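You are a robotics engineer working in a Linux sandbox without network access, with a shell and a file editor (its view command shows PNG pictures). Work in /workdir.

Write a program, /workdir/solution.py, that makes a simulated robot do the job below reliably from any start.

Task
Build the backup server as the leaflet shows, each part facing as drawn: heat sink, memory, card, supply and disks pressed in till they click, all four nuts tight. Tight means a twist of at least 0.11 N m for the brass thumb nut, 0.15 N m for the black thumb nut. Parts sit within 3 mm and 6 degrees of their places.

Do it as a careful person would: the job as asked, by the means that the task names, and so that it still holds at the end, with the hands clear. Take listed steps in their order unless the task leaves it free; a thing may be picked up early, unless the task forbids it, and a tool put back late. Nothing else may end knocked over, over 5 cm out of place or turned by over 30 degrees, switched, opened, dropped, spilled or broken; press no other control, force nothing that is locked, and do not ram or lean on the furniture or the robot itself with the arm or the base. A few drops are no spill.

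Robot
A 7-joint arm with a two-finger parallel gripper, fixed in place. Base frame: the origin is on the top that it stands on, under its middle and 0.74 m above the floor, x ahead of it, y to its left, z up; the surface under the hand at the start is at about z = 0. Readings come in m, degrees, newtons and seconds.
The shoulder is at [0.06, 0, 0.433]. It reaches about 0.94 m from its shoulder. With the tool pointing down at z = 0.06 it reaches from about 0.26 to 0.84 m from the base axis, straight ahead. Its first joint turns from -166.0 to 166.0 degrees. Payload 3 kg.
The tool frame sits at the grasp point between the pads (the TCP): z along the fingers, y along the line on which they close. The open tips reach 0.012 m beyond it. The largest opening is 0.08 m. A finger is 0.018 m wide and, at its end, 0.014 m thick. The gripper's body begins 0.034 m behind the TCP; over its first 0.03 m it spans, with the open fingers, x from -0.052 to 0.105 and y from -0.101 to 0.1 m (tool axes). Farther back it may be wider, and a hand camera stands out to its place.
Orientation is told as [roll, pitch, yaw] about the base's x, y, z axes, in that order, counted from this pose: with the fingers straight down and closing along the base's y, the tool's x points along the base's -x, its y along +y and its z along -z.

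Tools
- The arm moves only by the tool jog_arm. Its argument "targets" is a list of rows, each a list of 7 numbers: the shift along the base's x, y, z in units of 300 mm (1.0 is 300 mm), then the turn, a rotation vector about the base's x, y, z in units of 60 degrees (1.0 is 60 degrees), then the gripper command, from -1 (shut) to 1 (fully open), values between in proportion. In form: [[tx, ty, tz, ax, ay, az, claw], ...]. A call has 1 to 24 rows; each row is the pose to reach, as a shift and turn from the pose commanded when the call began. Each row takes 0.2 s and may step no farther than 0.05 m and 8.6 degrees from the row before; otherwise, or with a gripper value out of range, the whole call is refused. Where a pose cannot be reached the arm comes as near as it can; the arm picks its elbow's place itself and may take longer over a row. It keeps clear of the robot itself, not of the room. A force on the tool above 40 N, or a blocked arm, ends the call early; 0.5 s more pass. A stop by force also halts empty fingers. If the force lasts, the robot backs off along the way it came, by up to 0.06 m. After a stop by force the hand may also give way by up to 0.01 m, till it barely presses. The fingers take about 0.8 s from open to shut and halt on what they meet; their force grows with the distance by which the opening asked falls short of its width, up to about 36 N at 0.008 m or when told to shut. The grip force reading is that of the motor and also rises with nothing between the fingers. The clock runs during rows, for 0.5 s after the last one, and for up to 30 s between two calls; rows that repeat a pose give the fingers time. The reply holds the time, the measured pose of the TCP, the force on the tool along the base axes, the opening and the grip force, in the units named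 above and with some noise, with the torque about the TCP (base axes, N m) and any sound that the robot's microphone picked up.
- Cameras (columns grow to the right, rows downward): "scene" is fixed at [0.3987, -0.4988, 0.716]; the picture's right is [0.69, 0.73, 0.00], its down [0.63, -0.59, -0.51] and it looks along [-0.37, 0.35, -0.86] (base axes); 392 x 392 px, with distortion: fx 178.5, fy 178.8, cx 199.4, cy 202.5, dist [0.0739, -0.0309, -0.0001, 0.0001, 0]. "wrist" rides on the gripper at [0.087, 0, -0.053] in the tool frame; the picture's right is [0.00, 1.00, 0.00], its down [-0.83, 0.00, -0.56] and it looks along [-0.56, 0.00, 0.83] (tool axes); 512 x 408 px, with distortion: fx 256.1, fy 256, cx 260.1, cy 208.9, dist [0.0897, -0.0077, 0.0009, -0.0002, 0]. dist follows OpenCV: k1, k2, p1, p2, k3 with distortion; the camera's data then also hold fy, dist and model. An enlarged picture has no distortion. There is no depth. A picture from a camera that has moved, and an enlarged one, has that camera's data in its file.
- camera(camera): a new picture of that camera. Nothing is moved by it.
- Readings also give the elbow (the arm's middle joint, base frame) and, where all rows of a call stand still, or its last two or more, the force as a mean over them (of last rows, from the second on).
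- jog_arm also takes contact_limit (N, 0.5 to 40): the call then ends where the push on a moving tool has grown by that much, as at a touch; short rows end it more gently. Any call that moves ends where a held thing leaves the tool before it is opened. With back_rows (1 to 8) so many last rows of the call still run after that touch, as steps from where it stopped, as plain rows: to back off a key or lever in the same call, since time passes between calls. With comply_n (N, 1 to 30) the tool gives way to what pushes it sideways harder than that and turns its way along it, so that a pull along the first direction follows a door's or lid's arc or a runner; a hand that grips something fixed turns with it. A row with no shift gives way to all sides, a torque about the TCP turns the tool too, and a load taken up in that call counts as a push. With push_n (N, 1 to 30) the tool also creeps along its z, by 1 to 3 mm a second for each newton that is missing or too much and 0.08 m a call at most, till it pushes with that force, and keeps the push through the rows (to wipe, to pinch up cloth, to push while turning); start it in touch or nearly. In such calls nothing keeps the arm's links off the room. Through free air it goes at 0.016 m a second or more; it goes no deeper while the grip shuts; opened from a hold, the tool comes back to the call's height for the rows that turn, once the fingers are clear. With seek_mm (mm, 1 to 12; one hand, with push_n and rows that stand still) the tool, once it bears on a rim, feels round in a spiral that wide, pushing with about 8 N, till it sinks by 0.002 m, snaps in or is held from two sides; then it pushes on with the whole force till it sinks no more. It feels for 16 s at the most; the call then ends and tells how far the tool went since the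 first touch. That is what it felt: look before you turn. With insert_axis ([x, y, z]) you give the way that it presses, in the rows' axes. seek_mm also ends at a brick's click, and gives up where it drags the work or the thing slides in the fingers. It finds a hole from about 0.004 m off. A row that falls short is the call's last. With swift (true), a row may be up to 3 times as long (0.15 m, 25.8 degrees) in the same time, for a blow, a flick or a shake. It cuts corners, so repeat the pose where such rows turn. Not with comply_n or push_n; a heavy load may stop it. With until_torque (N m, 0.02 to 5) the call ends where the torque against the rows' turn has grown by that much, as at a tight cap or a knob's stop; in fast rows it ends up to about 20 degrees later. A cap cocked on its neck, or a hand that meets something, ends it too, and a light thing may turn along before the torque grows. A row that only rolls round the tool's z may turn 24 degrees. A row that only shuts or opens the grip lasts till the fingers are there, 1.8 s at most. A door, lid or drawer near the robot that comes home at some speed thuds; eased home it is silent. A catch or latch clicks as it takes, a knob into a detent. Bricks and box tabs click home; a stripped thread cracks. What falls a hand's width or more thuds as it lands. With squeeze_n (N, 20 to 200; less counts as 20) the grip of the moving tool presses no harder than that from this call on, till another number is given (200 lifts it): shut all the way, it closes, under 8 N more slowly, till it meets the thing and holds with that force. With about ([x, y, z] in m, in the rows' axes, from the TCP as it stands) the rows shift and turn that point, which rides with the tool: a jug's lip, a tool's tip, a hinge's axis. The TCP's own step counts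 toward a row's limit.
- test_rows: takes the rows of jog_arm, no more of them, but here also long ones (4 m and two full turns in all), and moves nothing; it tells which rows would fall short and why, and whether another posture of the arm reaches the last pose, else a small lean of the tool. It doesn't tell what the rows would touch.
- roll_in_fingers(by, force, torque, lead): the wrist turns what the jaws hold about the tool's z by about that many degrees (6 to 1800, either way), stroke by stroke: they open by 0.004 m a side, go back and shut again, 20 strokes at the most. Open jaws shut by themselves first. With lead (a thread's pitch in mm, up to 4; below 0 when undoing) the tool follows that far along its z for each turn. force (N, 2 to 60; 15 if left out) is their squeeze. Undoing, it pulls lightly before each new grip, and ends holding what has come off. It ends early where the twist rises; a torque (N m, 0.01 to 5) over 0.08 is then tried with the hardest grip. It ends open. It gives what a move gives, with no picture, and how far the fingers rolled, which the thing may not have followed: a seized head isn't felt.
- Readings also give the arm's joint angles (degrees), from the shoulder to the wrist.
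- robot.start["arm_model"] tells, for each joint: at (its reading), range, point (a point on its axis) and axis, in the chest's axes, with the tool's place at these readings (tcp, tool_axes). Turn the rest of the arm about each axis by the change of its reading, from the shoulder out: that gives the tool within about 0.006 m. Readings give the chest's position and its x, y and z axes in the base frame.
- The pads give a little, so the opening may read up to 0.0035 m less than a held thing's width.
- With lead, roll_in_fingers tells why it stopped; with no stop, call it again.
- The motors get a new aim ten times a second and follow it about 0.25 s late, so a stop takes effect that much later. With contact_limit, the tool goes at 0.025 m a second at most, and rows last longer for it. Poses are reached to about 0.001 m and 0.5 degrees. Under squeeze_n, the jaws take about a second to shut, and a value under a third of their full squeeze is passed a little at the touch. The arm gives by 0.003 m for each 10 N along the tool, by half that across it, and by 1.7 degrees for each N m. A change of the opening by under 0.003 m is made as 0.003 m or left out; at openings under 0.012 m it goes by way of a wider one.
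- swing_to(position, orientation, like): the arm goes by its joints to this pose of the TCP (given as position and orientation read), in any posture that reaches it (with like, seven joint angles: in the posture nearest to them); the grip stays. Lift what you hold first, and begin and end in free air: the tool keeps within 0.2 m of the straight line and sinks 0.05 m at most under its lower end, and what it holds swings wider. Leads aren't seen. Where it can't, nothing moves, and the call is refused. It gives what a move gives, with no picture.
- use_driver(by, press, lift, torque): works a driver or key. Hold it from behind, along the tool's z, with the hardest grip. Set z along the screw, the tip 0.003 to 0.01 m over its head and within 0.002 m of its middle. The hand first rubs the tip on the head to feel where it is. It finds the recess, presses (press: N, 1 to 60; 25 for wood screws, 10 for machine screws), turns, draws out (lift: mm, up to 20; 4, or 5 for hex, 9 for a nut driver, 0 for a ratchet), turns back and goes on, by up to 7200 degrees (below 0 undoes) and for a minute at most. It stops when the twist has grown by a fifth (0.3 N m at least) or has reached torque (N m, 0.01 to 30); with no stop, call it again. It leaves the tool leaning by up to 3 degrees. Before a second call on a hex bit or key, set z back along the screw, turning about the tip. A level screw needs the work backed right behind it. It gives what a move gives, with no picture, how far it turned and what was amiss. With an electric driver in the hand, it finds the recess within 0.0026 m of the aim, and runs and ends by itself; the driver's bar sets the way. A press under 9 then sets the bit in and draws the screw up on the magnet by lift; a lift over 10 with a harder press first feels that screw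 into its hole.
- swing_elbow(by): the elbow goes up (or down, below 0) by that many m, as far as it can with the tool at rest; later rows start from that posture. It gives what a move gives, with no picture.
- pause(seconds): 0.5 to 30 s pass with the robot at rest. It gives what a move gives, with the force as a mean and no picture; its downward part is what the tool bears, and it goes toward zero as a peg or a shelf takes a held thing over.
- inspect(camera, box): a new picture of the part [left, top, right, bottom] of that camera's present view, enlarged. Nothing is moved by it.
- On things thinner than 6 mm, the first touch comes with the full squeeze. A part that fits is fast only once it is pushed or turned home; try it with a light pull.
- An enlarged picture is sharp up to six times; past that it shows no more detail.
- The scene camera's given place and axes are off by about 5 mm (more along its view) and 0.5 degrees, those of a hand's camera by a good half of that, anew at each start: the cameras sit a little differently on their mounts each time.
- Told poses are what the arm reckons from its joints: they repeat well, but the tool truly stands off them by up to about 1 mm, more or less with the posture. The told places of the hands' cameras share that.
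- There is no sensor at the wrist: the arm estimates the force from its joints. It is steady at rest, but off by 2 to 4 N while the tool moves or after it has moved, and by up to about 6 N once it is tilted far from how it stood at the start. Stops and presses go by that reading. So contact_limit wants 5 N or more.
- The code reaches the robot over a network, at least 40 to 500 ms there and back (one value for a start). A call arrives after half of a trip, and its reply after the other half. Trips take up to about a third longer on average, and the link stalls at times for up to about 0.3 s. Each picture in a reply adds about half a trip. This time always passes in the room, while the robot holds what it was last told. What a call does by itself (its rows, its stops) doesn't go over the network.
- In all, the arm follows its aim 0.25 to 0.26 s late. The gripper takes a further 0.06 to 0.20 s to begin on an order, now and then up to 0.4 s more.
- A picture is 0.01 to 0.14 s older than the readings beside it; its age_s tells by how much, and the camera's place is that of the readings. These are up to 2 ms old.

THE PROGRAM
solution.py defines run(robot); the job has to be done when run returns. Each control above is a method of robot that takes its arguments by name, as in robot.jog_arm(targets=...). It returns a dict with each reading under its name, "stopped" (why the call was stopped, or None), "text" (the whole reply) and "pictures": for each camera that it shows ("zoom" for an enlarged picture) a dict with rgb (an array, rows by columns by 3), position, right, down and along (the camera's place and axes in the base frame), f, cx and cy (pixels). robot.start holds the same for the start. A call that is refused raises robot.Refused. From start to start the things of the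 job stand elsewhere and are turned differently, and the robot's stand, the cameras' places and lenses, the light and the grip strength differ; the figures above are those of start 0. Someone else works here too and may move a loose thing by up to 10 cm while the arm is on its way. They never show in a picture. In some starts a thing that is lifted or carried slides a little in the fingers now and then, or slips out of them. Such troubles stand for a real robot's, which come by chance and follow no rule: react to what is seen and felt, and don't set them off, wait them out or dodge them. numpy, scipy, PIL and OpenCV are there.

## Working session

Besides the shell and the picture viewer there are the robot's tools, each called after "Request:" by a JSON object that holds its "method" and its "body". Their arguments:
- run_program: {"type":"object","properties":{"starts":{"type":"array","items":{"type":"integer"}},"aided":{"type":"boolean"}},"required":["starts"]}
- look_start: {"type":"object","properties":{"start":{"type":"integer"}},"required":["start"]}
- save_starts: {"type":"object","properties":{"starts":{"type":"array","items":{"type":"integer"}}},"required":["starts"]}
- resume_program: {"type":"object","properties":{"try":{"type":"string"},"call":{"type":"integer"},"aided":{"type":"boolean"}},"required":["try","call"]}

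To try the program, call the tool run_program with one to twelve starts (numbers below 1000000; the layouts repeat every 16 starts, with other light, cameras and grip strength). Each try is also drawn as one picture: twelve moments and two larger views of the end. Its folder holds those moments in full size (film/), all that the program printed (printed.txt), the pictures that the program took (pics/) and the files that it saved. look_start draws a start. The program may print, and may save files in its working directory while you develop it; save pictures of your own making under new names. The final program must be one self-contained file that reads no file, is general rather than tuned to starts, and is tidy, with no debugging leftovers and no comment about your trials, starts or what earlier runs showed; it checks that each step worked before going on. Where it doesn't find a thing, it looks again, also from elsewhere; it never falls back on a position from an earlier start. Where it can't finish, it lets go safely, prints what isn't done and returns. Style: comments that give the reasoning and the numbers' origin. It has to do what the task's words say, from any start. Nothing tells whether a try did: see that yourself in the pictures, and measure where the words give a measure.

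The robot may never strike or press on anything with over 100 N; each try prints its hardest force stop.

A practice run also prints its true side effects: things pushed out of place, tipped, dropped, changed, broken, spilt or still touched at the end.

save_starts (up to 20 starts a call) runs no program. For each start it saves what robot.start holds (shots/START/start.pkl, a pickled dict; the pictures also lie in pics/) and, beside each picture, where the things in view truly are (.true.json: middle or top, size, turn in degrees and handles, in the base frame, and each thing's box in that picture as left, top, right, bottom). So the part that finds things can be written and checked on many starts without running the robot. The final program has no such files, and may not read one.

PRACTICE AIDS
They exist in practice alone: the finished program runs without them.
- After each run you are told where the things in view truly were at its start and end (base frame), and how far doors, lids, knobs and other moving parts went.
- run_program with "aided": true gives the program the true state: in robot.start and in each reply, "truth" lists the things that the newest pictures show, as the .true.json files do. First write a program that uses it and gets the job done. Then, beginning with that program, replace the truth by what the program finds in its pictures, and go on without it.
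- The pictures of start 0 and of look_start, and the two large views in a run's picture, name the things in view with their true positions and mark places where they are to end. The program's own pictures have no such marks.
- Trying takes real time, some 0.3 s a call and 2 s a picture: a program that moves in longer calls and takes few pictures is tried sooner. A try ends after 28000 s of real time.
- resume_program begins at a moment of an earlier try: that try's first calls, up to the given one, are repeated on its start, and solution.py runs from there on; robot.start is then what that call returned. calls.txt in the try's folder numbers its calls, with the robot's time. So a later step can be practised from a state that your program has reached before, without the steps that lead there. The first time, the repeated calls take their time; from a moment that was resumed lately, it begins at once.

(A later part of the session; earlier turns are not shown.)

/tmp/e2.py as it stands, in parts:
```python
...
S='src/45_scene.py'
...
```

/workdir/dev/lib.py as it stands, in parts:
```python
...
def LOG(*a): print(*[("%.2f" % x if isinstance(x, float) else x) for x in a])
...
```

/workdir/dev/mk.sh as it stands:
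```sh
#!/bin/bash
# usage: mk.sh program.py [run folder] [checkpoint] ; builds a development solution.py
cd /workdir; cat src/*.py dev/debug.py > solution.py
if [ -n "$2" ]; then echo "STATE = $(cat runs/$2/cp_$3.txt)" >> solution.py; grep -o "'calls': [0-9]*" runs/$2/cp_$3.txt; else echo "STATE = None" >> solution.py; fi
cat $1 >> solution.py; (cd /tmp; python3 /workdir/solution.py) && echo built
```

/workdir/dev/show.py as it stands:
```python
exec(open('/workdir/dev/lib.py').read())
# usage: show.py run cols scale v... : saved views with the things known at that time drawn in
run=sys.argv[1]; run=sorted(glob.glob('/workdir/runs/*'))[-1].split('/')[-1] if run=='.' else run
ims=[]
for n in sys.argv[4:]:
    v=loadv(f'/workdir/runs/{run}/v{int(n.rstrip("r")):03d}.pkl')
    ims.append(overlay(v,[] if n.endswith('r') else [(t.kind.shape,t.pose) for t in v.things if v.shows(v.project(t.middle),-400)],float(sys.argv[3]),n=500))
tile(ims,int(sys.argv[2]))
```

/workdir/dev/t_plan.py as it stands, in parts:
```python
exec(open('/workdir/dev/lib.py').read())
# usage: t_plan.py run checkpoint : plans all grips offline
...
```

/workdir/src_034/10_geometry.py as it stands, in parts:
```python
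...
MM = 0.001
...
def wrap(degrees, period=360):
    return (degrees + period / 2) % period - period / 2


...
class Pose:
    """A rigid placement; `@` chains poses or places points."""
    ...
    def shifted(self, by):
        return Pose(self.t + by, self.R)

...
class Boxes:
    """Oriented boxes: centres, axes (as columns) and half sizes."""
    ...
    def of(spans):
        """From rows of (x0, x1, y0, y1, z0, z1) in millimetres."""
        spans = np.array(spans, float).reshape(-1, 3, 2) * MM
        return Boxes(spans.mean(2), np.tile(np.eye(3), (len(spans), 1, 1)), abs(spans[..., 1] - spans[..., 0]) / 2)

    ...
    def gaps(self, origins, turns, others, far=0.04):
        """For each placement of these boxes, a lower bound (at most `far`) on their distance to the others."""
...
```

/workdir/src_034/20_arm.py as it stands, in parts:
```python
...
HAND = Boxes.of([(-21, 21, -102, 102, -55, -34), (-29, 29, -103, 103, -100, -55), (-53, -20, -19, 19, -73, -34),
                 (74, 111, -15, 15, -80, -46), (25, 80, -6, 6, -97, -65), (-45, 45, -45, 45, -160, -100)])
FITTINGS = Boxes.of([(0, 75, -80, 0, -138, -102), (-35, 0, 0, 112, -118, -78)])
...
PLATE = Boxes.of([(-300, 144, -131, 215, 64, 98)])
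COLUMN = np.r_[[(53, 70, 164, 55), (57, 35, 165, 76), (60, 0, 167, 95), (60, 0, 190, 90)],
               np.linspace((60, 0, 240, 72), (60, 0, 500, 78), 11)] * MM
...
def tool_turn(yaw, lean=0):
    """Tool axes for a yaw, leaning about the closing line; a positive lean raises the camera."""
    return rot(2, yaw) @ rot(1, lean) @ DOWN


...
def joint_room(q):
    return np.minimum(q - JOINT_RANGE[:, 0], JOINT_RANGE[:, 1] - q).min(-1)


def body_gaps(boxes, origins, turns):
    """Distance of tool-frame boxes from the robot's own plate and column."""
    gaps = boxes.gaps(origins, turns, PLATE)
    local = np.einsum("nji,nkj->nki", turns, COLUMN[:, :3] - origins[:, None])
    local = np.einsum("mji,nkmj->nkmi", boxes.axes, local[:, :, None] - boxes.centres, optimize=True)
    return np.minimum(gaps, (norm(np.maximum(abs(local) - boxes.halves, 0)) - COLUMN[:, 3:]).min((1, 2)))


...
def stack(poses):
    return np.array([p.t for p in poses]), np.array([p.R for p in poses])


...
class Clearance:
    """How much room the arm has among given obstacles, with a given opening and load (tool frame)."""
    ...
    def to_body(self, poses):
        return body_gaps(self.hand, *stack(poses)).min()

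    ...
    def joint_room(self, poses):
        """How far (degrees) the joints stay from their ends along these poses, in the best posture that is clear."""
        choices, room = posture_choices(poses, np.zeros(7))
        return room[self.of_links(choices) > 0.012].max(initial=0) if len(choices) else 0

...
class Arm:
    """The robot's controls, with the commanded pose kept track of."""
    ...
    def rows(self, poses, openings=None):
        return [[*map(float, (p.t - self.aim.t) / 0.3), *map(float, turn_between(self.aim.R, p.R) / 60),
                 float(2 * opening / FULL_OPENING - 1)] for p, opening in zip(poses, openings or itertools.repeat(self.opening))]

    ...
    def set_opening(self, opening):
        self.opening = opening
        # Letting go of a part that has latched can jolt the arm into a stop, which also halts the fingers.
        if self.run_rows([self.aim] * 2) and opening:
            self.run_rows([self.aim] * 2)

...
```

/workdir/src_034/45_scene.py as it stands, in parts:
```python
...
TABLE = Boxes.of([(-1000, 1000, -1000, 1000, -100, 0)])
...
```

View /tmp/m.png

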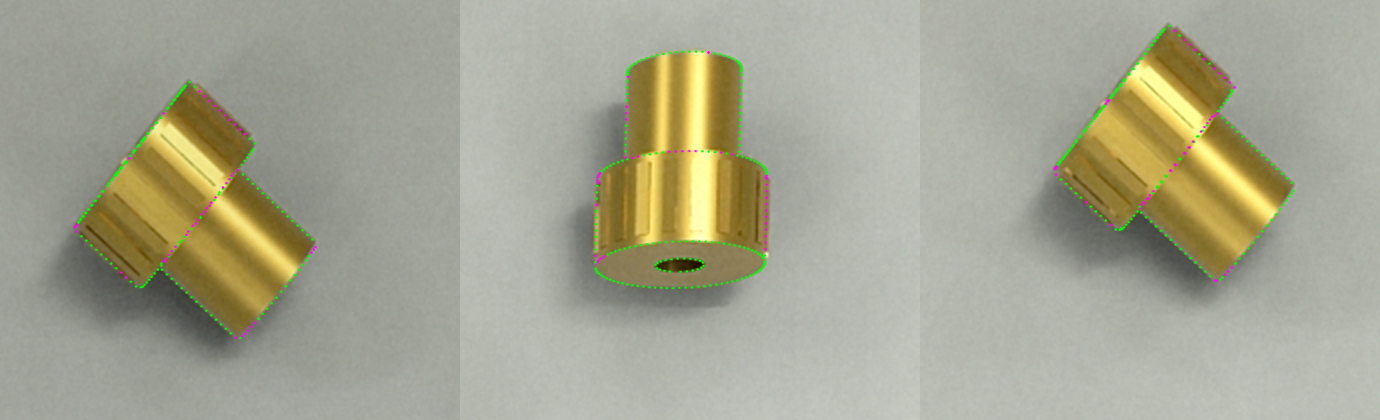

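```bash
cd /workdir && awk '$1>=216 && $1<=252' runs/034_start4/trace.txt | sed 's/roll: [^]]*\]//; s/the commanded pose.*//; s/stops so far[^/]*//; s/(the readings.*//' | cut -c1-250; awk '$1>=708 && $1<=713 || $1>=1020 && $1<=1025' runs/034_start9/trace.txt | sed 's/roll: [^]]*\]//; s/the commanded pose.*//; s/stops so far[^/]*//; s/(the readings.*//' | cut -c1-270
```

```text
216 v059
217 jog_arm 6 {} t 343.1 [201.1 144.7  59.8] [0.1, -20.2, 179.7] F [1.5, -1.5, 0.3] T [0.32, -0.06, -0.45] w 0.0242 0.1 q [  18   31   26  167   52    1 -190] | 
218 jog_arm 2 {} t 344.1 [202.3 144.8  58.2] [0.1, -20.2, 179.7] F [0.2, -2.4, 0.3] T [0.32, -0.16, -0.5] w 0.0242 0.0 q [  18   31   26  166   52    0 -190] | 
219 jog_arm 2 {} t 345.1 [201.5 145.5  58. ] [0.1, -20.2, 179.7] F [1.3, -1.5, -0.3] T [0.25, -0.06, -0.46] w 0.0242 0.1 q [  18   31   26  166   52    0 -190] | 
220 jog_arm 5 {'contact_limit': 7} t 346.7 [196.2 145.   44.1] [0.1, -20.2, 179.7] F [1.3, -0.5, 0.0] T [0.05, -0.14, -0.29] w 0.0242 0.2 q [  15   37   28  165   52   -4 -191] | 
221 jog_arm 7 {} t 349.2 [196.1 146.4  45.3] [0.2, -20.5, -158.4] F [-0.8, 1.8, -1.0] T [0.13, -0.08, -0.32] w 0.0171 32.2 q [  36   32   14  165   44    2 -197] | mean force: [0.28, 0.48, -1.15] / 
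222 jog_arm 6 {'until_torque': 0.27} t 351.0 [196.7 145.1  45.2] [0.1, -20.4, 157.7] F [-1.2, 1.8, 2.6] T [0.02, -0.11, -0.48] w 0.0171 31.8 q [  -7   45   40  167   51  -15 -179] | 
223 jog_arm 10 {} t 354.7 [196.4 146.5  45.2] [0.0, -20.4, -158.3] F [1.1, 1.1, -0.2] T [0.33, 0.06, -0.4] w 0.0167 31.9 q [  33   33   15  166   36    1 -190] | mean force: [1.69, 0.41, 0.0] / 
224 jog_arm 6 {'until_torque': 0.27} t 356.5 [196.3 144.5  44.4] [0.1, -20.2, 157.7] F [5.1, 0.2, -0.1] T [0.06, 0.0, -0.35] w 0.0169 32.0 q [  -7   45   40  167   49  -16 -177] | 
225 jog_arm 10 {} t 357.9 [196.7 145.   43. ] [0.0, -20.0, 158.0] F [0.8, -0.4, -1.0] T [0.08, -0.04, -0.44] w 0.0267 0.2 q [  -7   46   40  167   49  -16 -178] |  / / stopped in row 1: the force on the tool passed its limit at 59 N 
226 jog_arm 2 {} t 359.3 [196.5 145.1  43.5] [0.0, -20.0, 158.0] F [0.8, -0.6, -1.0] T [0.07, -0.05, -0.47] w 0.0246 0.0 q [  -7   46   40  167   49  -16 -178] | mean force: [0.69, -0.13, -1.03] /  / 
227 jog_arm 10 {} t 362.3 [196.3 146.6  44.4] [0.1, -20.3, -158.4] F [0.3, 1.6, -1.1] T [0.18, 0.24, -0.29] w 0.0169 32.2 q [  33   33   15  166   35    1 -190] | mean force: [0.69, 0.51, -0.97] /  / 
228 jog_arm 6 {'until_torque': 0.27} t 364.1 [196.2 145.6  44.4] [0.1, -20.1, 157.4] F [-1.3, 4.5, 1.5] T [0.29, -0.08, -0.28] w 0.0167 32.1 q [  -7   45   40  167   48  -16 -176] |  / 
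229 jog_arm 10 {} t 368.2 [196.1 146.3  44.3] [0.2, -20.0, -158.6] F [2.2, 0.8, -0.3] T [0.23, 0.19, -0.26] w 0.0171 31.8 q [  32   33   15  166   34    0 -188] | mean force: [2.46, -0.19, -0.25] /  / 
230 jog_arm 6 {'until_torque': 0.27} t 370.0 [195.9 145.5  44.2] [0.0, -19.8, 157.6] F [-0.2, 4.6, 4.2] T [0.03, 0.07, -0.32] w 0.0171 31.5 q [  -6   45   39  168   46  -17 -174] |  / 
231 jog_arm 10 {} t 373.6 [196.7 146.7  43.6] [0.3, -20.3, -158.6] F [1.8, -1.7, 0.6] T [0.44, 0.09, -0.18] w 0.0172 31.8 q [  33   33   15  166   32    0 -187] | mean force: [1.44, -1.01, 0.59] /  / 
232 jog_arm 6 {'until_torque': 0.27} t 375.5 [196.8 145.5  43.2] [0.1, -19.9, 157.4] F [0.0, -0.1, -3.3] T [0.37, -0.12, -0.34] w 0.0174 32.2 q [  -7   46   40  167   49  -17 -177] |  / 
233 jog_arm 10 {} t 378.8 [196.5 146.2  44.1] [0.1, -20.0, -158.4] F [2.1, 0.7, 0.7] T [0.44, 0.19, -0.35] w 0.0169 31.7 q [  33   33   15  166   35    0 -190] | mean force: [2.53, -0.32, -0.05] /  / 
234 jog_arm 6 {'until_torque': 0.27} t 380.6 [196.9 145.   43.1] [0.3, -20.0, 157.1] F [1.1, -0.1, -0.9] T [0.22, 0.2, -0.24] w 0.0168 32.1 q [  -7   46   39  167   48  -16 -176] |  / 
235 jog_arm 10 {} t 384.7 [196.1 146.1  44.2] [0.0, -19.8, -158.6] F [0.4, -0.2, -0.5] T [0.35, 0.07, -0.32] w 0.0168 31.6 q [  32   33   16  166   34    0 -189] | mean force: [0.98, -1.07, -0.6] /  / 
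236 jog_arm 6 {'until_torque': 0.27} t 386.5 [196.2 145.5  43.9] [-0.1, -19.9, 157.8] F [0.5, 3.0, 5.0] T [0.22, -0.06, -0.34] w 0.0167 31.8 q [  -7   46   39  167   47  -17 -175] |  / 
237 jog_arm 10 {} t 390.2 [195.9 146.3  44. ] [0.1, -20.1, -158.5] F [-1.3, 2.5, -0.3] T [0.22, 0.07, -0.24] w 0.0171 31.9 q [  32   33   15  166   33    0 -188] | mean force: [-0.22, 1.01, 0.19] /  / 
238 jog_arm 6 {'until_torque': 0.27} t 392.0 [196.2 145.4  43.6] [0.1, -20.2, 157.4] F [-1.1, 2.7, -0.6] T [0.24, 0.07, -0.38] w 0.0169 32.2 q [  -7   46   40  167   51  -16 -179] |  / 
239 jog_arm 10 {} t 396.2 [196.5 146.4  44.2] [0.1, -20.3, -158.5] F [1.9, -0.3, -0.9] T [0.26, 0.08, -0.32] w 0.0169 31.8 q [  33   33   15  166   36    1 -191] | mean force: [1.94, -0.95, -0.56] /  / 
240 jog_arm 6 {'until_torque': 0.27} t 398.0 [195.7 145.3  43.9] [0.1, -20.1, 157.5] F [0.0, 4.0, 4.8] T [0.28, 0.08, -0.23] w 0.0169 32.2 q [  -7   46   40  167   49  -16 -177] |  / 
241 jog_arm 10 {} t 402.4 [196.6 146.4  44. ] [0.0, -19.9, -158.7] F [2.6, -1.4, -1.1] T [0.39, 0.15, -0.35] w 0.0172 31.8 q [  32   33   16  166   35    0 -190] | mean force: [2.35, -1.21, -1.26] /  / 
242 jog_arm 6 {'until_torque': 0.27} t 404.2 [196.7 145.3  43.8] [0.1, -19.9, 157.6] F [1.0, 0.3, 3.0] T [0.15, 0.06, -0.09] w 0.0172 31.7 q [  -7   46   40  167   48  -16 -176] |  / 
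243 jog_arm 10 {} t 407.8 [196.3 146.3  43.4] [0.2, -20.2, -158.5] F [1.4, -0.7, -0.4] T [0.32, 0.06, -0.2] w 0.0171 32.6 q [  33   33   15  166   34    0 -189] | mean force: [1.63, -0.67, -0.43] /  / 
244 jog_arm 6 {'until_torque': 0.27} t 409.6 [195.9 144.8  42.9] [0.0, -19.9, 157.4] F [0.5, 2.6, -3.1] T [0.17, 0.0, -0.26] w 0.0171 31.5 q [  -8   46   40  167   50  -17 -178] |  / 
245 jog_arm 10 {} t 413.1 [196.7 146.2  43.4] [0.0, -19.9, -158.4] F [1.4, 0.6, 0.2] T [-0.06, 0.07, -0.31] w 0.0167 31.2 q [  32   33   15  166   36    0 -191] | mean force: [2.0, -0.17, 0.45] /  / 
246 jog_arm 6 {'until_torque': 0.27} t 415.1 [196.8 145.2  42.4] [-0.1, -19.7, 162.6] F [0.0, 1.1, 0.0] T [-0.2, 0.13, -0.17] w 0.0169 32.1 q [  -2   44   37  167   48  -14 -179] |  / / stopped in row 6: the force on the tool passed its limit at 58 N
247 jog_arm 9 {} t 418.2 [196.3 145.9  43.1] [0.3, -20.1, -158.8] F [1.0, 1.3, 0.6] T [0.11, 0.06, -0.41] w 0.0167 31.9 q [  33   33   15  166   35    0 -189] | mean force: [0.78, 0.45, 0.54] /  / 
248 jog_arm 6 {'until_torque': 0.27} t 419.6 [195.9 145.4  42.9] [0.2, -20.0, -177.4] F [0.7, -1.0, -1.9] T [0.0, 0.05, -0.41] w 0.0168 32.4 q [  17   36   25  166   40   -5 -182] |  / / stopped in row 4: the force on the tool passed its limit at 43 
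249 jog_arm 2 {} t 420.8 [196.4 145.6  43.3] [0.2, -20.1, -177.4] F [0.8, -0.4, 0.3] T [0.05, -0.1, -0.41] w 0.0249 0.0 q [  16   36   25  166   40   -4 -182] | mean force: [0.87, -0.7, 0.22] /  / 
250 jog_arm 2 {} t 421.8 [196.6 145.3  43.3] [0.2, -20.0, 179.2] F [0.8, -0.7, 0.0] T [0.1, -0.01, -0.37] w 0.0249 0.0 q [  14   37   27  167   41   -6 -181] |  / 
251 jog_arm 6 {} t 423.6 [203.1 145.7  61.7] [0.2, -20.0, 179.2] F [0.5, -0.9, -0.6] T [0.06, 0.0, -0.28] w 0.0249 0.1 q [  15   30   27  168   40   -1 -180] |  / 
252 jog_arm 3 {} t 424.8 [213.9 144.5  90.2] [0.2, -20.0, 179.2] F [1.6, -0.5, -0.9] T [0.15, 0.03, -0.47] w 0.0249 0.0 q [  17   20   24  170   39    8 -177] |  / 
708 v082
709 jog_arm 4 {} t 1406.1 [315.8 333.8  28.7] [-0.2, -7.5, -179.2] F [2.5, 0.1, 0.7] T [0.03, 0.15, -0.06] w 0.0319 37.9 q [ 22  44  18 137 -47  11 -98] | 
710 jog_arm 6 {'contact_limit': 7} t 1408.1 [316.1 333.9  23.2] [-0.2, -7.5, -179.2] F [2.3, -1.4, 1.2] T [0.0, 0.07, 0.23] w 0.0319 38.0 q [ 23  44  17 136 -47  10 -98] |  / stopped in row 5: the force on the tool changed by as much as was asked; 
711 jog_arm 2 {} t 1409.4 [316.  333.9  24. ] [-0.2, -7.5, -179.2] F [0.2, 0.1, -0.4] T [0.02, 0.06, 0.16] w 0.0338 0.0 q [ 23  44  18 136 -47  10 -98] | mean force: [2.26, -1.24, 2.33] /  / / stopped in row 1: the force on the tool passed its limit at 40 N 
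712 jog_arm 2 {} t 1410.9 [316.  333.8  23.4] [-0.1, -7.6, -179.2] F [0.5, -0.8, -0.8] T [0.08, 0.18, 0.22] w 0.0388 0.1 q [ 23  44  17 136 -47  10 -98] | mean force: [0.45, -0.76, -0.73] /  / 
713 jog_arm 6 {} t 1413.0 [318.5 333.6  43.2] [-0.1, -7.6, -179.2] F [0.8, 0.2, -1.1] T [0.1, -0.04, -0.06] w 0.0388 0.0 q [  20   41   21  138  -45   13 -100] |  / 
1020 v113
1021 jog_arm 5 {} t 1925.7 [316.8 334.3  42.9] [0.2, -0.2, -38.0] F [2.5, 0.3, -0.6] T [-0.07, 0.15, 0.06] w 0.0429 0.1 q [ 66  38  -4 140  50   3  51] |  / 
1022 jog_arm 7 {'contact_limit': 7} t 1928.1 [317.5 334.   22.1] [0.2, -0.2, -38.0] F [1.5, -1.1, 1.6] T [0.05, 0.12, 0.2] w 0.0429 0.0 q [ 63  42  -1 137  51   0  49] |  / 
1023 jog_arm 2 {} t 1929.4 [317.5 333.9  22.2] [0.2, -0.2, -38.0] F [1.9, 1.2, -0.9] T [-0.16, 0.1, -0.04] w 0.0319 38.4 q [ 63  42  -1 137  51   1  49] | mean force: [0.98, -1.39, 3.31] /  / / stopped in row 1: the force on the tool passed its limit at 40 N 
1024 jog_arm 6 {} t 1931.6 [317.2 333.4  47.1] [0.2, -0.2, -38.1] F [2.8, -0.7, -0.9] T [0.05, 0.24, -0.11] w 0.0323 35.6 q [ 67  38  -5 140  50   4  51] |  / 
1025 test_rows every row is in reach
```

```bash
cd /workdir && cat dev/probe.py | head -40; ls -la runs/028_start9 runs/029_start9 | grep -v -E "pkl$|^total" | head -30; head -c 600 runs/029_start9/log.txt; head -c 400 runs/028_start9/log.txt
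```

```text
S= [[0.169, 0.1709, 0.09, 22.5428, 15.3357], [0.24, 0.129, 0.06, -118.4981, -3.5378], [0.238, 0.0233, 0.09, 65.2865, 9.6952], [0.249, 0.0069, 0.02, 76.8886, 4.4007], [0.162, -0.1821, 0.04, 19.7962, 50.5687], [0.216, -0.1061, 0.04, -63.5392, 13.3262], [0.238, -0.1676, 0.04, -127.7841, -0.6945], [0.237, 0.1725, 0.02, -58.8346, 14.6197], [0.229, 0.1456, 0.04, -52.4809, 17.2973], [0.163, -0.1408, 0.09, 1.3067, 40.1818], [0.226, 0.1185, 0.09, 60.1095, -14.8468], [0.21, -0.1291, 0.02, 48.9907, 40.2927], [0.25, 0.1419, 0.02, -2.2177, 6.1598], [0.222, 0.066, 0.02, -14.8514, 20.2553], [0.183, -0.1929, 0.02, 109.9829, 8.4321], [0.226, 0.0815, 0.06, -37.9806, 9.2723], [0.147, -0.1464, 0.06, -23.6166, 22.2099], [0.244, -0.0655, 0.09, -23.798, 10.845], [0.228, -0.1233, 0.02, -54.4815, 5.4901], [0.247, -0.1367, 0.06, -120.57, 12.4571], [0.177, -0.0991, 0.06, -21.2647, 31.4114], [0.223, 0.1208, 0.09, 99.8806, -10.59], [0.204, -0.0635, 0.04, -47.0754, 39.1081], [0.22, 0.0129, 0.04, 58.2769, 49.2658], [0.191, 0.1298, 0.04, 39.2451, 52.1874], [0.234, -0.0822, 0.02, 33.1019, 9.6233], [0.151, -0.1451, 0.04, -47.51, 18.6235], [0.183, 0.1167, 0.04, 7.4462, 18.2661], [0.213, -0.0494, 0.02, -10.7376, 26.1706], [0.249, 0.1251, 0.04, -74.2945, 3.083]]
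def run(robot):
    arm=Arm(robot); out=[]
    arm.set_opening(0.024)
    for s in S:
        line=''
        for d in (-8,-4,0,4,8,14,20,30):
            b=Pose([s[0]+d*MM,s[1],s[2]],tool_turn(s[3],s[4]))
            t0=time.time(); t=robot.test_rows(targets=arm.rows([arm.aim.shifted(0.9*Z),b]))['text']
            line+='A' if 'another posture' in t else 'n' if 'no clear posture' in t else '?'
        LOG(np.array(s),line,time.time()-t0)
    LOG(t)

runs/028_start9:
drwxr-xr-x  4 agent agent   4096 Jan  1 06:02 .
drwxr-xr-x 57 agent agent   4096 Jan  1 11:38 ..
-rw-r--r--  1 agent agent  12964 Jan  1  1970 calls.txt
drwxr-xr-x  2 agent agent   4096 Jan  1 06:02 film
-rw-r--r--  1 agent agent 987662 Jan  1  1970 film.png
-rw-r--r--  1 agent agent    270 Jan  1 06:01 log.txt
drwxr-xr-x  2 agent agent   4096 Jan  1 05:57 pics
-rw-r--r--  1 agent agent     43 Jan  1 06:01 printed.txt
-rw-r--r--  1 agent agent  99379 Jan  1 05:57 solution.py
-rw-r--r--  1 agent agent      0 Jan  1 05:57 trace.txt

runs/029_start9:
drwxr-xr-x  4 agent agent   4096 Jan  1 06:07 .
drwxr-xr-x 57 agent agent   4096 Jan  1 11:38 ..
-rw-r--r--  1 agent agent   4941 Jan  1  1970 calls.txt
drwxr-xr-x  2 agent agent   4096 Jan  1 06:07 film
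-rw-r--r--  1 agent agent 901891 Jan  1  1970 film.png
-rw-r--r--  1 agent agent   1631 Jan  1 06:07 log.txt
drwxr-xr-x  2 agent agent   4096 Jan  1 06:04 pics
-rw-r--r--  1 agent agent      0 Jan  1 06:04 printed.txt
-rw-r--r--  1 agent agent 100246 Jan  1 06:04 solution.py
-rw-r--r--  1 agent agent      0 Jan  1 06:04 trace.txt
[ 0.17  0.17  0.09 22.54 15.34] nnAAAAAA 0.69
[   0.24    0.13    0.06 -118.5    -3.54] nnAAAAAA 0.61
[ 0.24  0.02  0.09 65.29  9.7 ] nnAAAAAA 0.76
[ 0.25  0.01  0.02 76.89  4.4 ] nnAAAAAn 0.74
[ 0.16 -0.18  0.04 19.8  50.57] nnAAAAAA 0.67
[  0.22  -0.11   0.04 -63.54  13.33] nnAAAAAA 0.58
[   0.24   -0.17    0.04 -127.78   -0.69] nnAAAAAA 0.68
[  0.24   0.17   0.02 -58.83  14.62] nnAAAAAA 0.71
[  0.23   0.15   0.04 -52.48  17.3 ] nnAAAAAA 0.61
[ 0.16 -0.14  0.09  1.31 40.18] nnAAAAAA 0.59
[  0.23   0.12   0.09  60.11 -14.85] nnAAAAAA 0.63
[ 0.21 -0.13  0.02 48.99 40.29] nnAAAAAA 0.76
[ 0.25  swing [-10.  -8.  12. 174.   6.  15. -94.] []
swing [ -53.  -15.   66.  171.   43.   20. -209.] []
swing [-114.   42.  103.  166.  -55.   55. -144.] [84.28998943871164, -275.71001056128836, 84.28998943871164, -275.71001056128836, 84.28998943871164, -275.71001056128836]
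```

```bash
cd /workdir && export OPENBLAS_NUM_THREADS=1 && cat > /tmp/mkprobe.py <<'E'
exec(open('/workdir/dev/lib.py').read())
rng=np.random.default_rng(5); S=[]; c=Clearance(TABLE,0.035)
while len(S)<420:
    yaw=rng.uniform(-180,180) if len(S)%3 else rng.normal(180,25); lean=rng.normal(0,18); y=rng.uniform(-0.19,0.2); z=rng.uniform(0.025,0.2) if len(S)%2 else rng.uniform(0.03,0.11)
    xs=np.arange(0.36,0.1,-0.002); P=[Pose([x,y,z],tool_turn(yaw,lean)) for x in xs]
    g=body_gaps(c.hand,*stack(P)); i=np.argmax(g<0)
    if i==0 or c.joint_room([P[max(i-3,0)]])<3 or c.joint_room([P[min(i+4,len(P)-1)]])<2 or HAND.gaps(*stack([P[i]]),TABLE)[0]<0.002: continue
    S.append([round(float(v),4) for v in (xs[i],y,z,yaw,lean)])
open('/workdir/dev/probe2.py','w').write('S='+repr(S)+'''
def run(robot):
    arm=Arm(robot); arm.set_opening(0.035)
    def ok(s,d):
        b=Pose([s[0]+d*MM,s[1],s[2]],tool_turn(s[3],s[4]))
        return 'another posture' in robot.test_rows(targets=arm.rows([arm.aim.shifted(0.9*Z),b]))['text']
    for s in S:
        lo,hi=-24,40
        while hi-lo>1:
            m=(lo+hi)//2
            if ok(s,m): hi=m
            else: lo=m
        LOG(*[str(v) for v in s],hi)
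''')
E
python3 /tmp/mkprobe.py && dev/mk.sh dev/probe2.py
```

```text
built
```

Request:
{"method": "run_program", "body": {"starts": [9], "aided": true}}

```text
start 9: the program ran to its end; ended at 1069 s after 2521 calls; force stops 0; side effects: none; picture: runs/035_start9/film.png
truly, at the start (base frame, m): server chassis middle [0.263, -0.053, 0.065], turned -89.0 degrees; mainboard middle [0.315, 0.335, 0.02], turned -90.0 degrees; cooling fan middle [0.236, -0.391, 0.033], turned -137.0 degrees; cooling fan middle [0.225, -0.31, 0.033], turned -90.0 degrees; clamp bar middle [0.275, -0.468, 0.013], turned -90.0 degrees; brass thumb nut middle [0.052, 0.321, 0.009], turned -16.0 degrees; memory module middle [0.36, 0.195, 0.023], turned -90.0 degrees; memory module middle [0.31, 0.195, 0.023], turned -90.0 degrees; network card middle [0.245, 0.195, 0.031], turned -90.0 degrees; power supply middle [0.137, -0.298, 0.028], turned -90.0 degrees; hard disk middle [0.341, -0.275, 0.068], turned -90.0 degrees; hard disk middle [0.295, -0.275, 0.068], turned -90.0 degrees; hard disk middle [0.387, -0.275, 0.068], turned -90.0 degrees; hard disk middle [0.387, -0.38, 0.068], turned -90.0 degrees; hard disk middle [0.341, -0.38, 0.068], turned -90.0 degrees; hard disk middle [0.295, -0.38, 0.068], turned -90.0 degrees
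truly, at the end (base frame, m): server chassis middle [0.263, -0.053, 0.065], turned -89.0 degrees; mainboard middle [0.315, 0.335, 0.02], turned -90.0 degrees; cooling fan middle [0.236, -0.391, 0.033], turned -137.0 degrees; cooling fan middle [0.225, -0.31, 0.033], turned -90.0 degrees; clamp bar middle [0.275, -0.468, 0.013], turned -90.0 degrees; brass thumb nut middle [0.052, 0.321, 0.009], turned -16.0 degrees; memory module middle [0.36, 0.195, 0.023], turned -90.0 degrees; memory module middle [0.31, 0.195, 0.023], turned -90.0 degrees; network card middle [0.245, 0.195, 0.031], turned -90.0 degrees; power supply middle [0.137, -0.298, 0.028], turned -90.0 degrees; hard disk middle [0.341, -0.275, 0.068], turned -90.0 degrees; hard disk middle [0.295, -0.275, 0.068], turned -90.0 degrees; hard disk middle [0.387, -0.275, 0.068], turned -90.0 degrees; hard disk middle [0.387, -0.38, 0.068], turned -90.0 degrees; hard disk middle [0.341, -0.38, 0.068], turned -90.0 degrees; hard disk middle [0.295, -0.38, 0.068], turned -90.0 degrees
```

```bash
cd /workdir && export OPENBLAS_NUM_THREADS=1 && cat > /tmp/an.py <<'E'
exec(open('/workdir/dev/lib.py').read())
D=np.loadtxt('/workdir/runs/035_start9/log.txt'); print(D.shape, np.percentile(D[:,5],[0,2,10,25,50,75,90,98,100]))
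c=Clearance(TABLE,0.035)
for d in D[np.argsort(-D[:,5])][:70]:
    P=Pose([d[0]+d[5]*MM,d[1],d[2]],tool_turn(d[3],d[4]))
    g=[(body_gaps(Boxes(c.hand.centres[i:i+1],c.hand.axes[i:i+1],c.hand.halves[i:i+1]),*stack([P]))[0]) for i in range(6)]
    f=[(body_gaps(Boxes(FITTINGS.centres[i:i+1],FITTINGS.axes[i:i+1],FITTINGS.halves[i:i+1]),*stack([P]))[0]) for i in range(2)]
    print((d[:3]*1000).round().astype(int),round(wrap(d[3])),round(d[4]),'d',int(d[5]),(np.array(g+f)*1000).round().astype(int),'plate',round(c.hand.gaps(*stack([P]),PLATE)[0]*1000),round(c.joint_room([P])))
E
python3 /tmp/an.py
```

```text
(420, 6) [-23.   -23.   -13.    -5.    -0.5    3.     6.    11.24  40.  ]
[190 160  74] 106 15 d 40 [ 3 21 40 40 40 40 40 40] plate 3 21
[178 131  69] -142 -3 d 31 [ 5 26 13 40 40 40 40 40] plate 5 19
[246  29  66] 73 8 d 27 [27 23 40 40 40 40 40 37] plate 27 22
[218 126  68] -75 4 d 21 [ 3 15 40 40 40 40 40 40] plate 3 19
[168  93  69] -153 -12 d 19 [ 5 25 13 40 40 37 40 40] plate 5 19
[170 -56  69] 145 -20 d 19 [ 5 26 15 40 40 35 40 37] plate 5 21
[156 167  64] 173 -7 d 14 [ 2 10  3 40 40 40 40 -1] plate 2 20
[244  78  47] 96 -26 d 12 [10 11 40 40 40 40 40 -3] plate 10 21
[226 107  78] 125 10 d 12 [10  9 40 40 40 40 40  0] plate 10 18
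[252  43  76] 105 -1 d 10 [14  8 40 40 40 40 40 -1] plate 14 17
[214 176  66] -168 21 d 10 [33 25  8 40 40 38 40 29] plate 8 13
[182  46  62] -162 -10 d 10 [ 2 23  7 40 40 18 40 26] plate 2 16
[220 -65  47] -161 6 d 10 [28  9 25 40 40 14 37 40] plate 20 13
[176 175  92] 101 16 d 10 [21 27 16 40 40 40 40 40] plate 1 16
[264 -50  43] -54 -30 d 9 [ 20   7  40  37  40  14 -13  40] plate 7 10
[238  95  90] 9 -1 d 9 [40 40 40  6 37 40 30 40] plate 36 16
[200  35 115] -176 -5 d 9 [39 32  7 40 40 29 40 31] plate 40 10
[204 130 159] -49 -10 d 9 [ 5 10 40 40 40 40 40 40] plate 40 13
[244  76  66] 106 1 d 9 [ 5  8 40 40 40 40 40  2] plate 5 18
[228 146  43] 179 33 d 9 [40 16  8 40 40  4 40  4] plate 4 12
[164 144  68] -172 1 d 8 [ 3  7  3 40 40 18 40 -1] plate 3 14
[250  54 114] 101 -15 d 8 [ 8  7 40 40 40 40 40  1] plate 40 16
[178  57  85] -180 -20 d 8 [30 24  6 40 40 26 40 24] plate 29 19
[194  31  78] -177 -8 d 8 [36 30  6 40 40 18 40 24] plate 21 14
[232  81  74] 5 9 d 8 [40 40 40  6 38 40 35 40] plate 37 22
[220 -90  38] -163 9 d 8 [26  7 18 40 40 18 31 40] plate 17 14
[270 -16  95] -45 -29 d 8 [ 37   6  40  31  40  22 -23  40] plate 31 10
[192  56 105] 180 -8 d 8 [31 24  6 40 40 22 40 23] plate 40 12
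[258  -7  77] 92 4 d 8 [15  8 40 40 40 40 40 -1] plate 19 17
[164 137 107] -159 -18 d 7 [40 40 33 40 40 40 40 40] plate 5 15
[266  27 108] 8 -2 d 7 [40 40 40  7 38 40 40 40] plate 40 15
[236 -74  68] -70 -8 d 7 [  1   4  40  40  40  29 -16  40] plate 1 13
[170 186  90] 142 -4 d 7 [14 10 27 40 40 40 40  1] plate 2 18
[ 214 -124   70] -177 19 d 7 [37  5 10 40 40 16 31 34] plate 10 10
[216 120  95] 129 -22 d 7 [ 6  4 40 40 40 40 40 -4] plate 28 20
[216 185  31] -176 17 d 7 [40 25  6 40 40 15 40 21] plate 6 19
[232  90 142] -61 34 d 7 [ 5  9 40 40 40 40 40 40] plate 40 10
[228  19  49] -25 15 d 7 [37 35 40  5 33 40  9 40] plate 22 24
[192 -12  64] -157 -12 d 6 [ 3 17  4 40 40  6 40 29] plate 3 16
[178 -96  81] 134 0 d 6 [17 32  8 40 40 17 40 26] plate 5 10
[218 121  66] 137 -2 d 6 [ 3  3 29 40 40 40 40 -6] plate 3 18
[232  80  72] 31 13 d 6 [31 40 40  5 38 40 40 40] plate 31 21
[258   8 115] -80 0 d 6 [ 6  4 40 40 40 40 35 40] plate 40 15
[162 147 101] -164 -14 d 6 [38 34 36 40 40 40 40 35] plate 4 20
[160 142 110] -162 7 d 6 [22 12 14 40 40 15 40  6] plate 5 8
[214  10  40] -31 26 d 6 [20 21 40  4 32 40 15 40] plate 20 15
[164 166 101] 17 21 d 6 [40 40 40 15 40 40 40 40] plate 5 11
[232  94 162] -53 -13 d 6 [ 5  8 40 40 40 40 40 40] plate 40 12
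[184  21  56] 179 -15 d 6 [33 30  4 40 40 16 40 24] plate 4 18
[170 105  86] -150 -31 d 6 [12 32 33 40 40 40 40 40] plate 4 5
[252 -47  48] 67 -7 d 6 [ 9  5 40 40 40 40 40 -4] plate 5 19
[228  99  84] 20 10 d 6 [40 40 40  5 38 40 40 40] plate 40 23
[262  64  71] 83 -26 d 6 [18  4 40 40 40 40 40  0] plate 16 18
[170 164 110] -136 6 d 6 [40 40 39 40 40 40 40 40] plate 5 11
[208 -18  87] 152 -1 d 5 [23 21  4 40 40  8 40 15] plate 23 10
[162 174 101] -161 5 d 5 [35 31 33 40 40 38 40 23] plate 4 13
[254 -32 156] 89 19 d 5 [ 3  7 40 40 40 40 40  4] plate 40 13
[166 114  74] -158 -9 d 5 [ 9 30 14 40 40 24 40 29] plate 4 16
[208 -20  95] -172 -1 d 5 [35 26  5 40 40 15 40 28] plate 32 9
[164 139  92] -163 -12 d 5 [28 35 32 40 40 40 40 34] plate 5 19
[186  15  71] 149 -19 d 5 [ 6  6  4 40 40  7 40  3] plate 6 18
[212 165  44] -176 14 d 5 [35 25  3 40 40 32 40 20] plate 3 16
[206 144  63] -171 12 d 5 [26 18  3 40 40 30 40 17] plate 3 13
[176 181 107] -62 2 d 5 [10  8 40 40 40 40 40 40] plate 5 17
[182  -7  85] 173 -25 d 5 [35 31  3 40 40 37 40 34] plate 26 14
[180 152 137] -19 9 d 5 [ 3  4 40 40 40 40 30 40] plate 31 15
[164 194  82] 168 -45 d 5 [25 40 37 40 40 40 40 40] plate 4 17
[ 230 -101  102] 65 15 d 5 [ 5  4 40 40 40 40 40 -5] plate 32 17
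[168 191  96] -30 5 d 5 [14 10 40 40 40 40 38 40] plate 5 19
[194 148  87] 141 -16 d 5 [ 8  4 38 40 40 40 40 -5] plate 20 19
```

```bash
cd /workdir && export OPENBLAS_NUM_THREADS=1 && cat > /tmp/an2.py <<'E'
exec(open('/workdir/dev/lib.py').read())
D=np.loadtxt('/workdir/runs/035_start9/log.txt'); D=D[D[:,5]<40]
c=Clearance(TABLE,0.035); P=stack([Pose([d[0]+(d[5]-0.5)*MM,d[1],d[2]],tool_turn(d[3],d[4])) for d in D]); cens=D[:,5]<=-23
x0=np.r_[144,-131,215,64,101, 53,70,164,55, 57,35,165,76, 60,0,167,95, 60,0,190,90, 60,0,135,97, 60,40,130,80, 72,78].astype(float)
def setp(x):
    global PLATE,COLUMN
    PLATE=Boxes.of([(-300,x[0],x[1],x[2],x[3],x[4])]); COLUMN=np.r_[x[5:29].reshape(-1,4),np.linspace((60,0,240,x[29]),(60,0,500,x[30]),11)]*MM
def gaps(x): setp(x); return body_gaps(c.hand,*P)/MM
print('old',np.percentile(body_gaps(c.hand,*P)[~cens]/MM,[1,5,25,50,75,95,99]))
def res(x):
    g=gaps(x)+0.5; g[cens]=np.minimum(g[cens],0); return np.r_[np.where(g>0,1.6*g,0.7*g),(x-x0)/15]
r=least_squares(res,x0,loss='soft_l1',f_scale=2,diff_step=None,x_scale=1,max_nfev=40,jac='2-point')
x=r.x.round(); g=gaps(x); print(x[:5],x[5:29].reshape(-1,4),x[29:]); print('new',np.percentile(g[~cens],[1,5,25,50,75,95,99]),g[cens].round())
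for i in np.argsort(-g)[:12]: print((D[i,:3]*1000).round(),round(wrap(D[i,3])),round(D[i,4]),D[i,5],g[i].round(1))
for i in np.argsort(g)[:12]: print((D[i,:3]*1000).round(),round(wrap(D[i,3])),round(D[i,4]),D[i,5],g[i].round(1))
for z in (33,45,56,68,80,98): print(z,Clearance(TABLE,0.035).to_body([Pose([.2,-.002,z*MM],tool_turn(-178,-8))])/MM)
E
python3 /tmp/an2.py
```

```text
old [-12.602  -9.804  -5.065  -1.573   1.292   4.845   7.762]
[ 146. -129.  215.   64.  101.] [[ 39.  61. 163.  40.]
 [ 66.  27. 166.  71.]
 [ 70.   8. 166.  87.]
 [ 67.  12. 178.  79.]
 [ 76.   1. 162.  82.]
 [ 66.  19. 127.  72.]] [60. 79.]
new [-11.778  -9.567  -5.716  -2.471  -0.109   2.464   4.355] [-3.  5.  0. 13. 10.  4. -4.  9.  5.  3.  6. -3.  2. -4. -1.  3. -8. -0.  5.  2.]
[246.  29.  66.] 73 8 27.0 18.6
[156. 172. 168.] 118 -7 -23.0 13.1
[ 114. -133.  167.] 92 -2 -23.0 10.2
[ 114. -162.  197.] -58 12 -23.0 9.5
[244.  78.  47.] 96 -26 12.0 6.5
[152. 193. 146.] 158 10 -23.0 5.7
[178.  75. 159.] -108 -26 -8.0 5.5
[220. -65.  47.] -161 6 10.0 5.1
[108. 192. 173.] 177 -2 -23.0 4.8
[104. 138. 155.] -111 -15 -23.0 4.7
[ 146. -175.  142.] -152 26 -23.0 4.6
[270. -16.  95.] -45 -29 8.0 4.3
[208. -99.  63.] 20 5 -10.0 -14.2
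[ 258. -119.   42.] 38 -29 -11.0 -14.1
[234. -54.  59.] 36 2 -9.0 -13.2
[256.  -4.  49.] 104 -8 -9.0 -12.5
[ 256. -133.   38.] 56 -19 -7.0 -11.8
[256. 151.  44.] 132 24 -7.0 -11.6
[238. -82. 103.] 28 -9 -9.0 -11.6
[206. 133.  73.] 165 4 -7.0 -11.4
[242.   4.  78.] 56 3 -5.0 -11.2
[174. 158.  91.] -170 14 -7.0 -11.1
[190. 143.  68.] 164 -3 -5.0 -11.0
[244. -16.  35.] 131 6 -7.0 -11.0
33 5.613676776457687
45 5.613676776457687
56 3.6443782142386025
68 0.7462226362024427
80 -0.973047093283691
98 -3.4781629105648526
```

```bash
cd /workdir && export OPENBLAS_NUM_THREADS=1 && sed -n '/TROUBLE 1014/,$p' runs/034_start9/log.txt | grep -v "^    [ s]" | grep -A9 -E "TROUBLE.*(left the tool|not close)" | cut -c1-170 | tail -42; python3 dev/show.py 034_start9 4 1 88 89 94 103
```

```text
TROUBLE 1160 the arm stopped on its way: the held thing left the tool; the commanded pose is now the measured one
swing [ -19.    3.   12.  159.  -89.  -15. -186.] 6
  examine v128 processor [0.75, 0.76, 0.7, 0.67, 0.53, 0.7, 0.67, 0.53] [392.74  80.77  -0.07] 4 0.00
  v128 processor 0.83 0.70 [393.  81.   3.] 4 0 True
choose processor 4.14 cost 1.16 width 33.80 lean -8 yaw 4 225
  examine v129 processor [0.68, 0.67, 0.48, 0.4, 0.27, 0.47, 0.41, 0.32] [391.94  80.9    1.97] 5 2.50
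pick processor off plan [-0.23 -0.23  2.06] [1.34 2.13 0.5 ]
  gripped 31.50 [0.23 0.13 0.28]
TROUBLE 1196 the arm stopped on its way: stopped in row 6: the held thing left the tool; the commanded pose is now the measured one
  examine v134 processor [0.77, 0.78, 0.2, 0.17, 0.14, 0.2, 0.17, 0.14] [355.48  59.55  60.7 ] -170 83.90
  v134 processor 0.72 0.78 [358.  60.  61.] -170 84 True
choose processor 4.21 cost 1.67 width 33.80 lean -52 yaw 1 181
  examine v135 processor [0.33, 0.35, 0.2, 0.21, 0.17, 0.2, 0.21, 0.17] [357.18  59.97  62.98] -178 81.90
swing [ 23.  11. -14. 145.   9.  56.  -0.] 6
  examine v136 processor [0.11, 0.08, 0.01, 0.01, 0.06, 0.06, 0.05, 0.05] [393.52  66.68  16.94] -68 90.00
swing [ -53.   11.   73.  155.  152.  -24. -143.] 6
  examine v137 processor [0.2, 0.69, 0.21, 0.22, 0.23, 0.21, 0.22, 0.24] [357.36  60.92  56.67] 179 80.10
choose processor 4.27 cost 1.60 width 33.80 lean -48 yaw -14 155
--
TROUBLE 1268 the fingers did not close on the processor
choose processor 4.11 cost 1.80 width 33.80 lean -90 yaw 1 219
  examine v140 processor [0.14, 0.12, 0.06, 0.06, 0.06, 0.09, 0.09, 0.09] [370.75  60.5   32.95] -17 90.00
  examine v141 processor [0.09, 0.09, 0.06, 0.06, 0.05, 0.06, 0.05, 0.05] [393.27  70.89  16.95] -180 90.00
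swing [ -60.   17.   84.  156.  140.  -27. -129.] 6
  examine v142 processor [0.25, 0.63, 0.21, 0.22, 0.23, 0.21, 0.22, 0.24] [357.5   63.78  57.84] 170 80.50
choose processor 4.09 cost 1.80 width 33.80 lean -90 yaw 1 220
  examine v143 processor [0.12, 0.12, 0.05, 0.06, 0.06, 0.05, 0.09, 0.08, 0.07, 0.08] [385.4   65.79  16.94] -24 90.00
pick processor off plan [0. 0. 0.] [0. 0. 0.]
  gripped 0.00 [-0.48  0.4   0.03]
TROUBLE 1308 the fingers did not close on the processor
```

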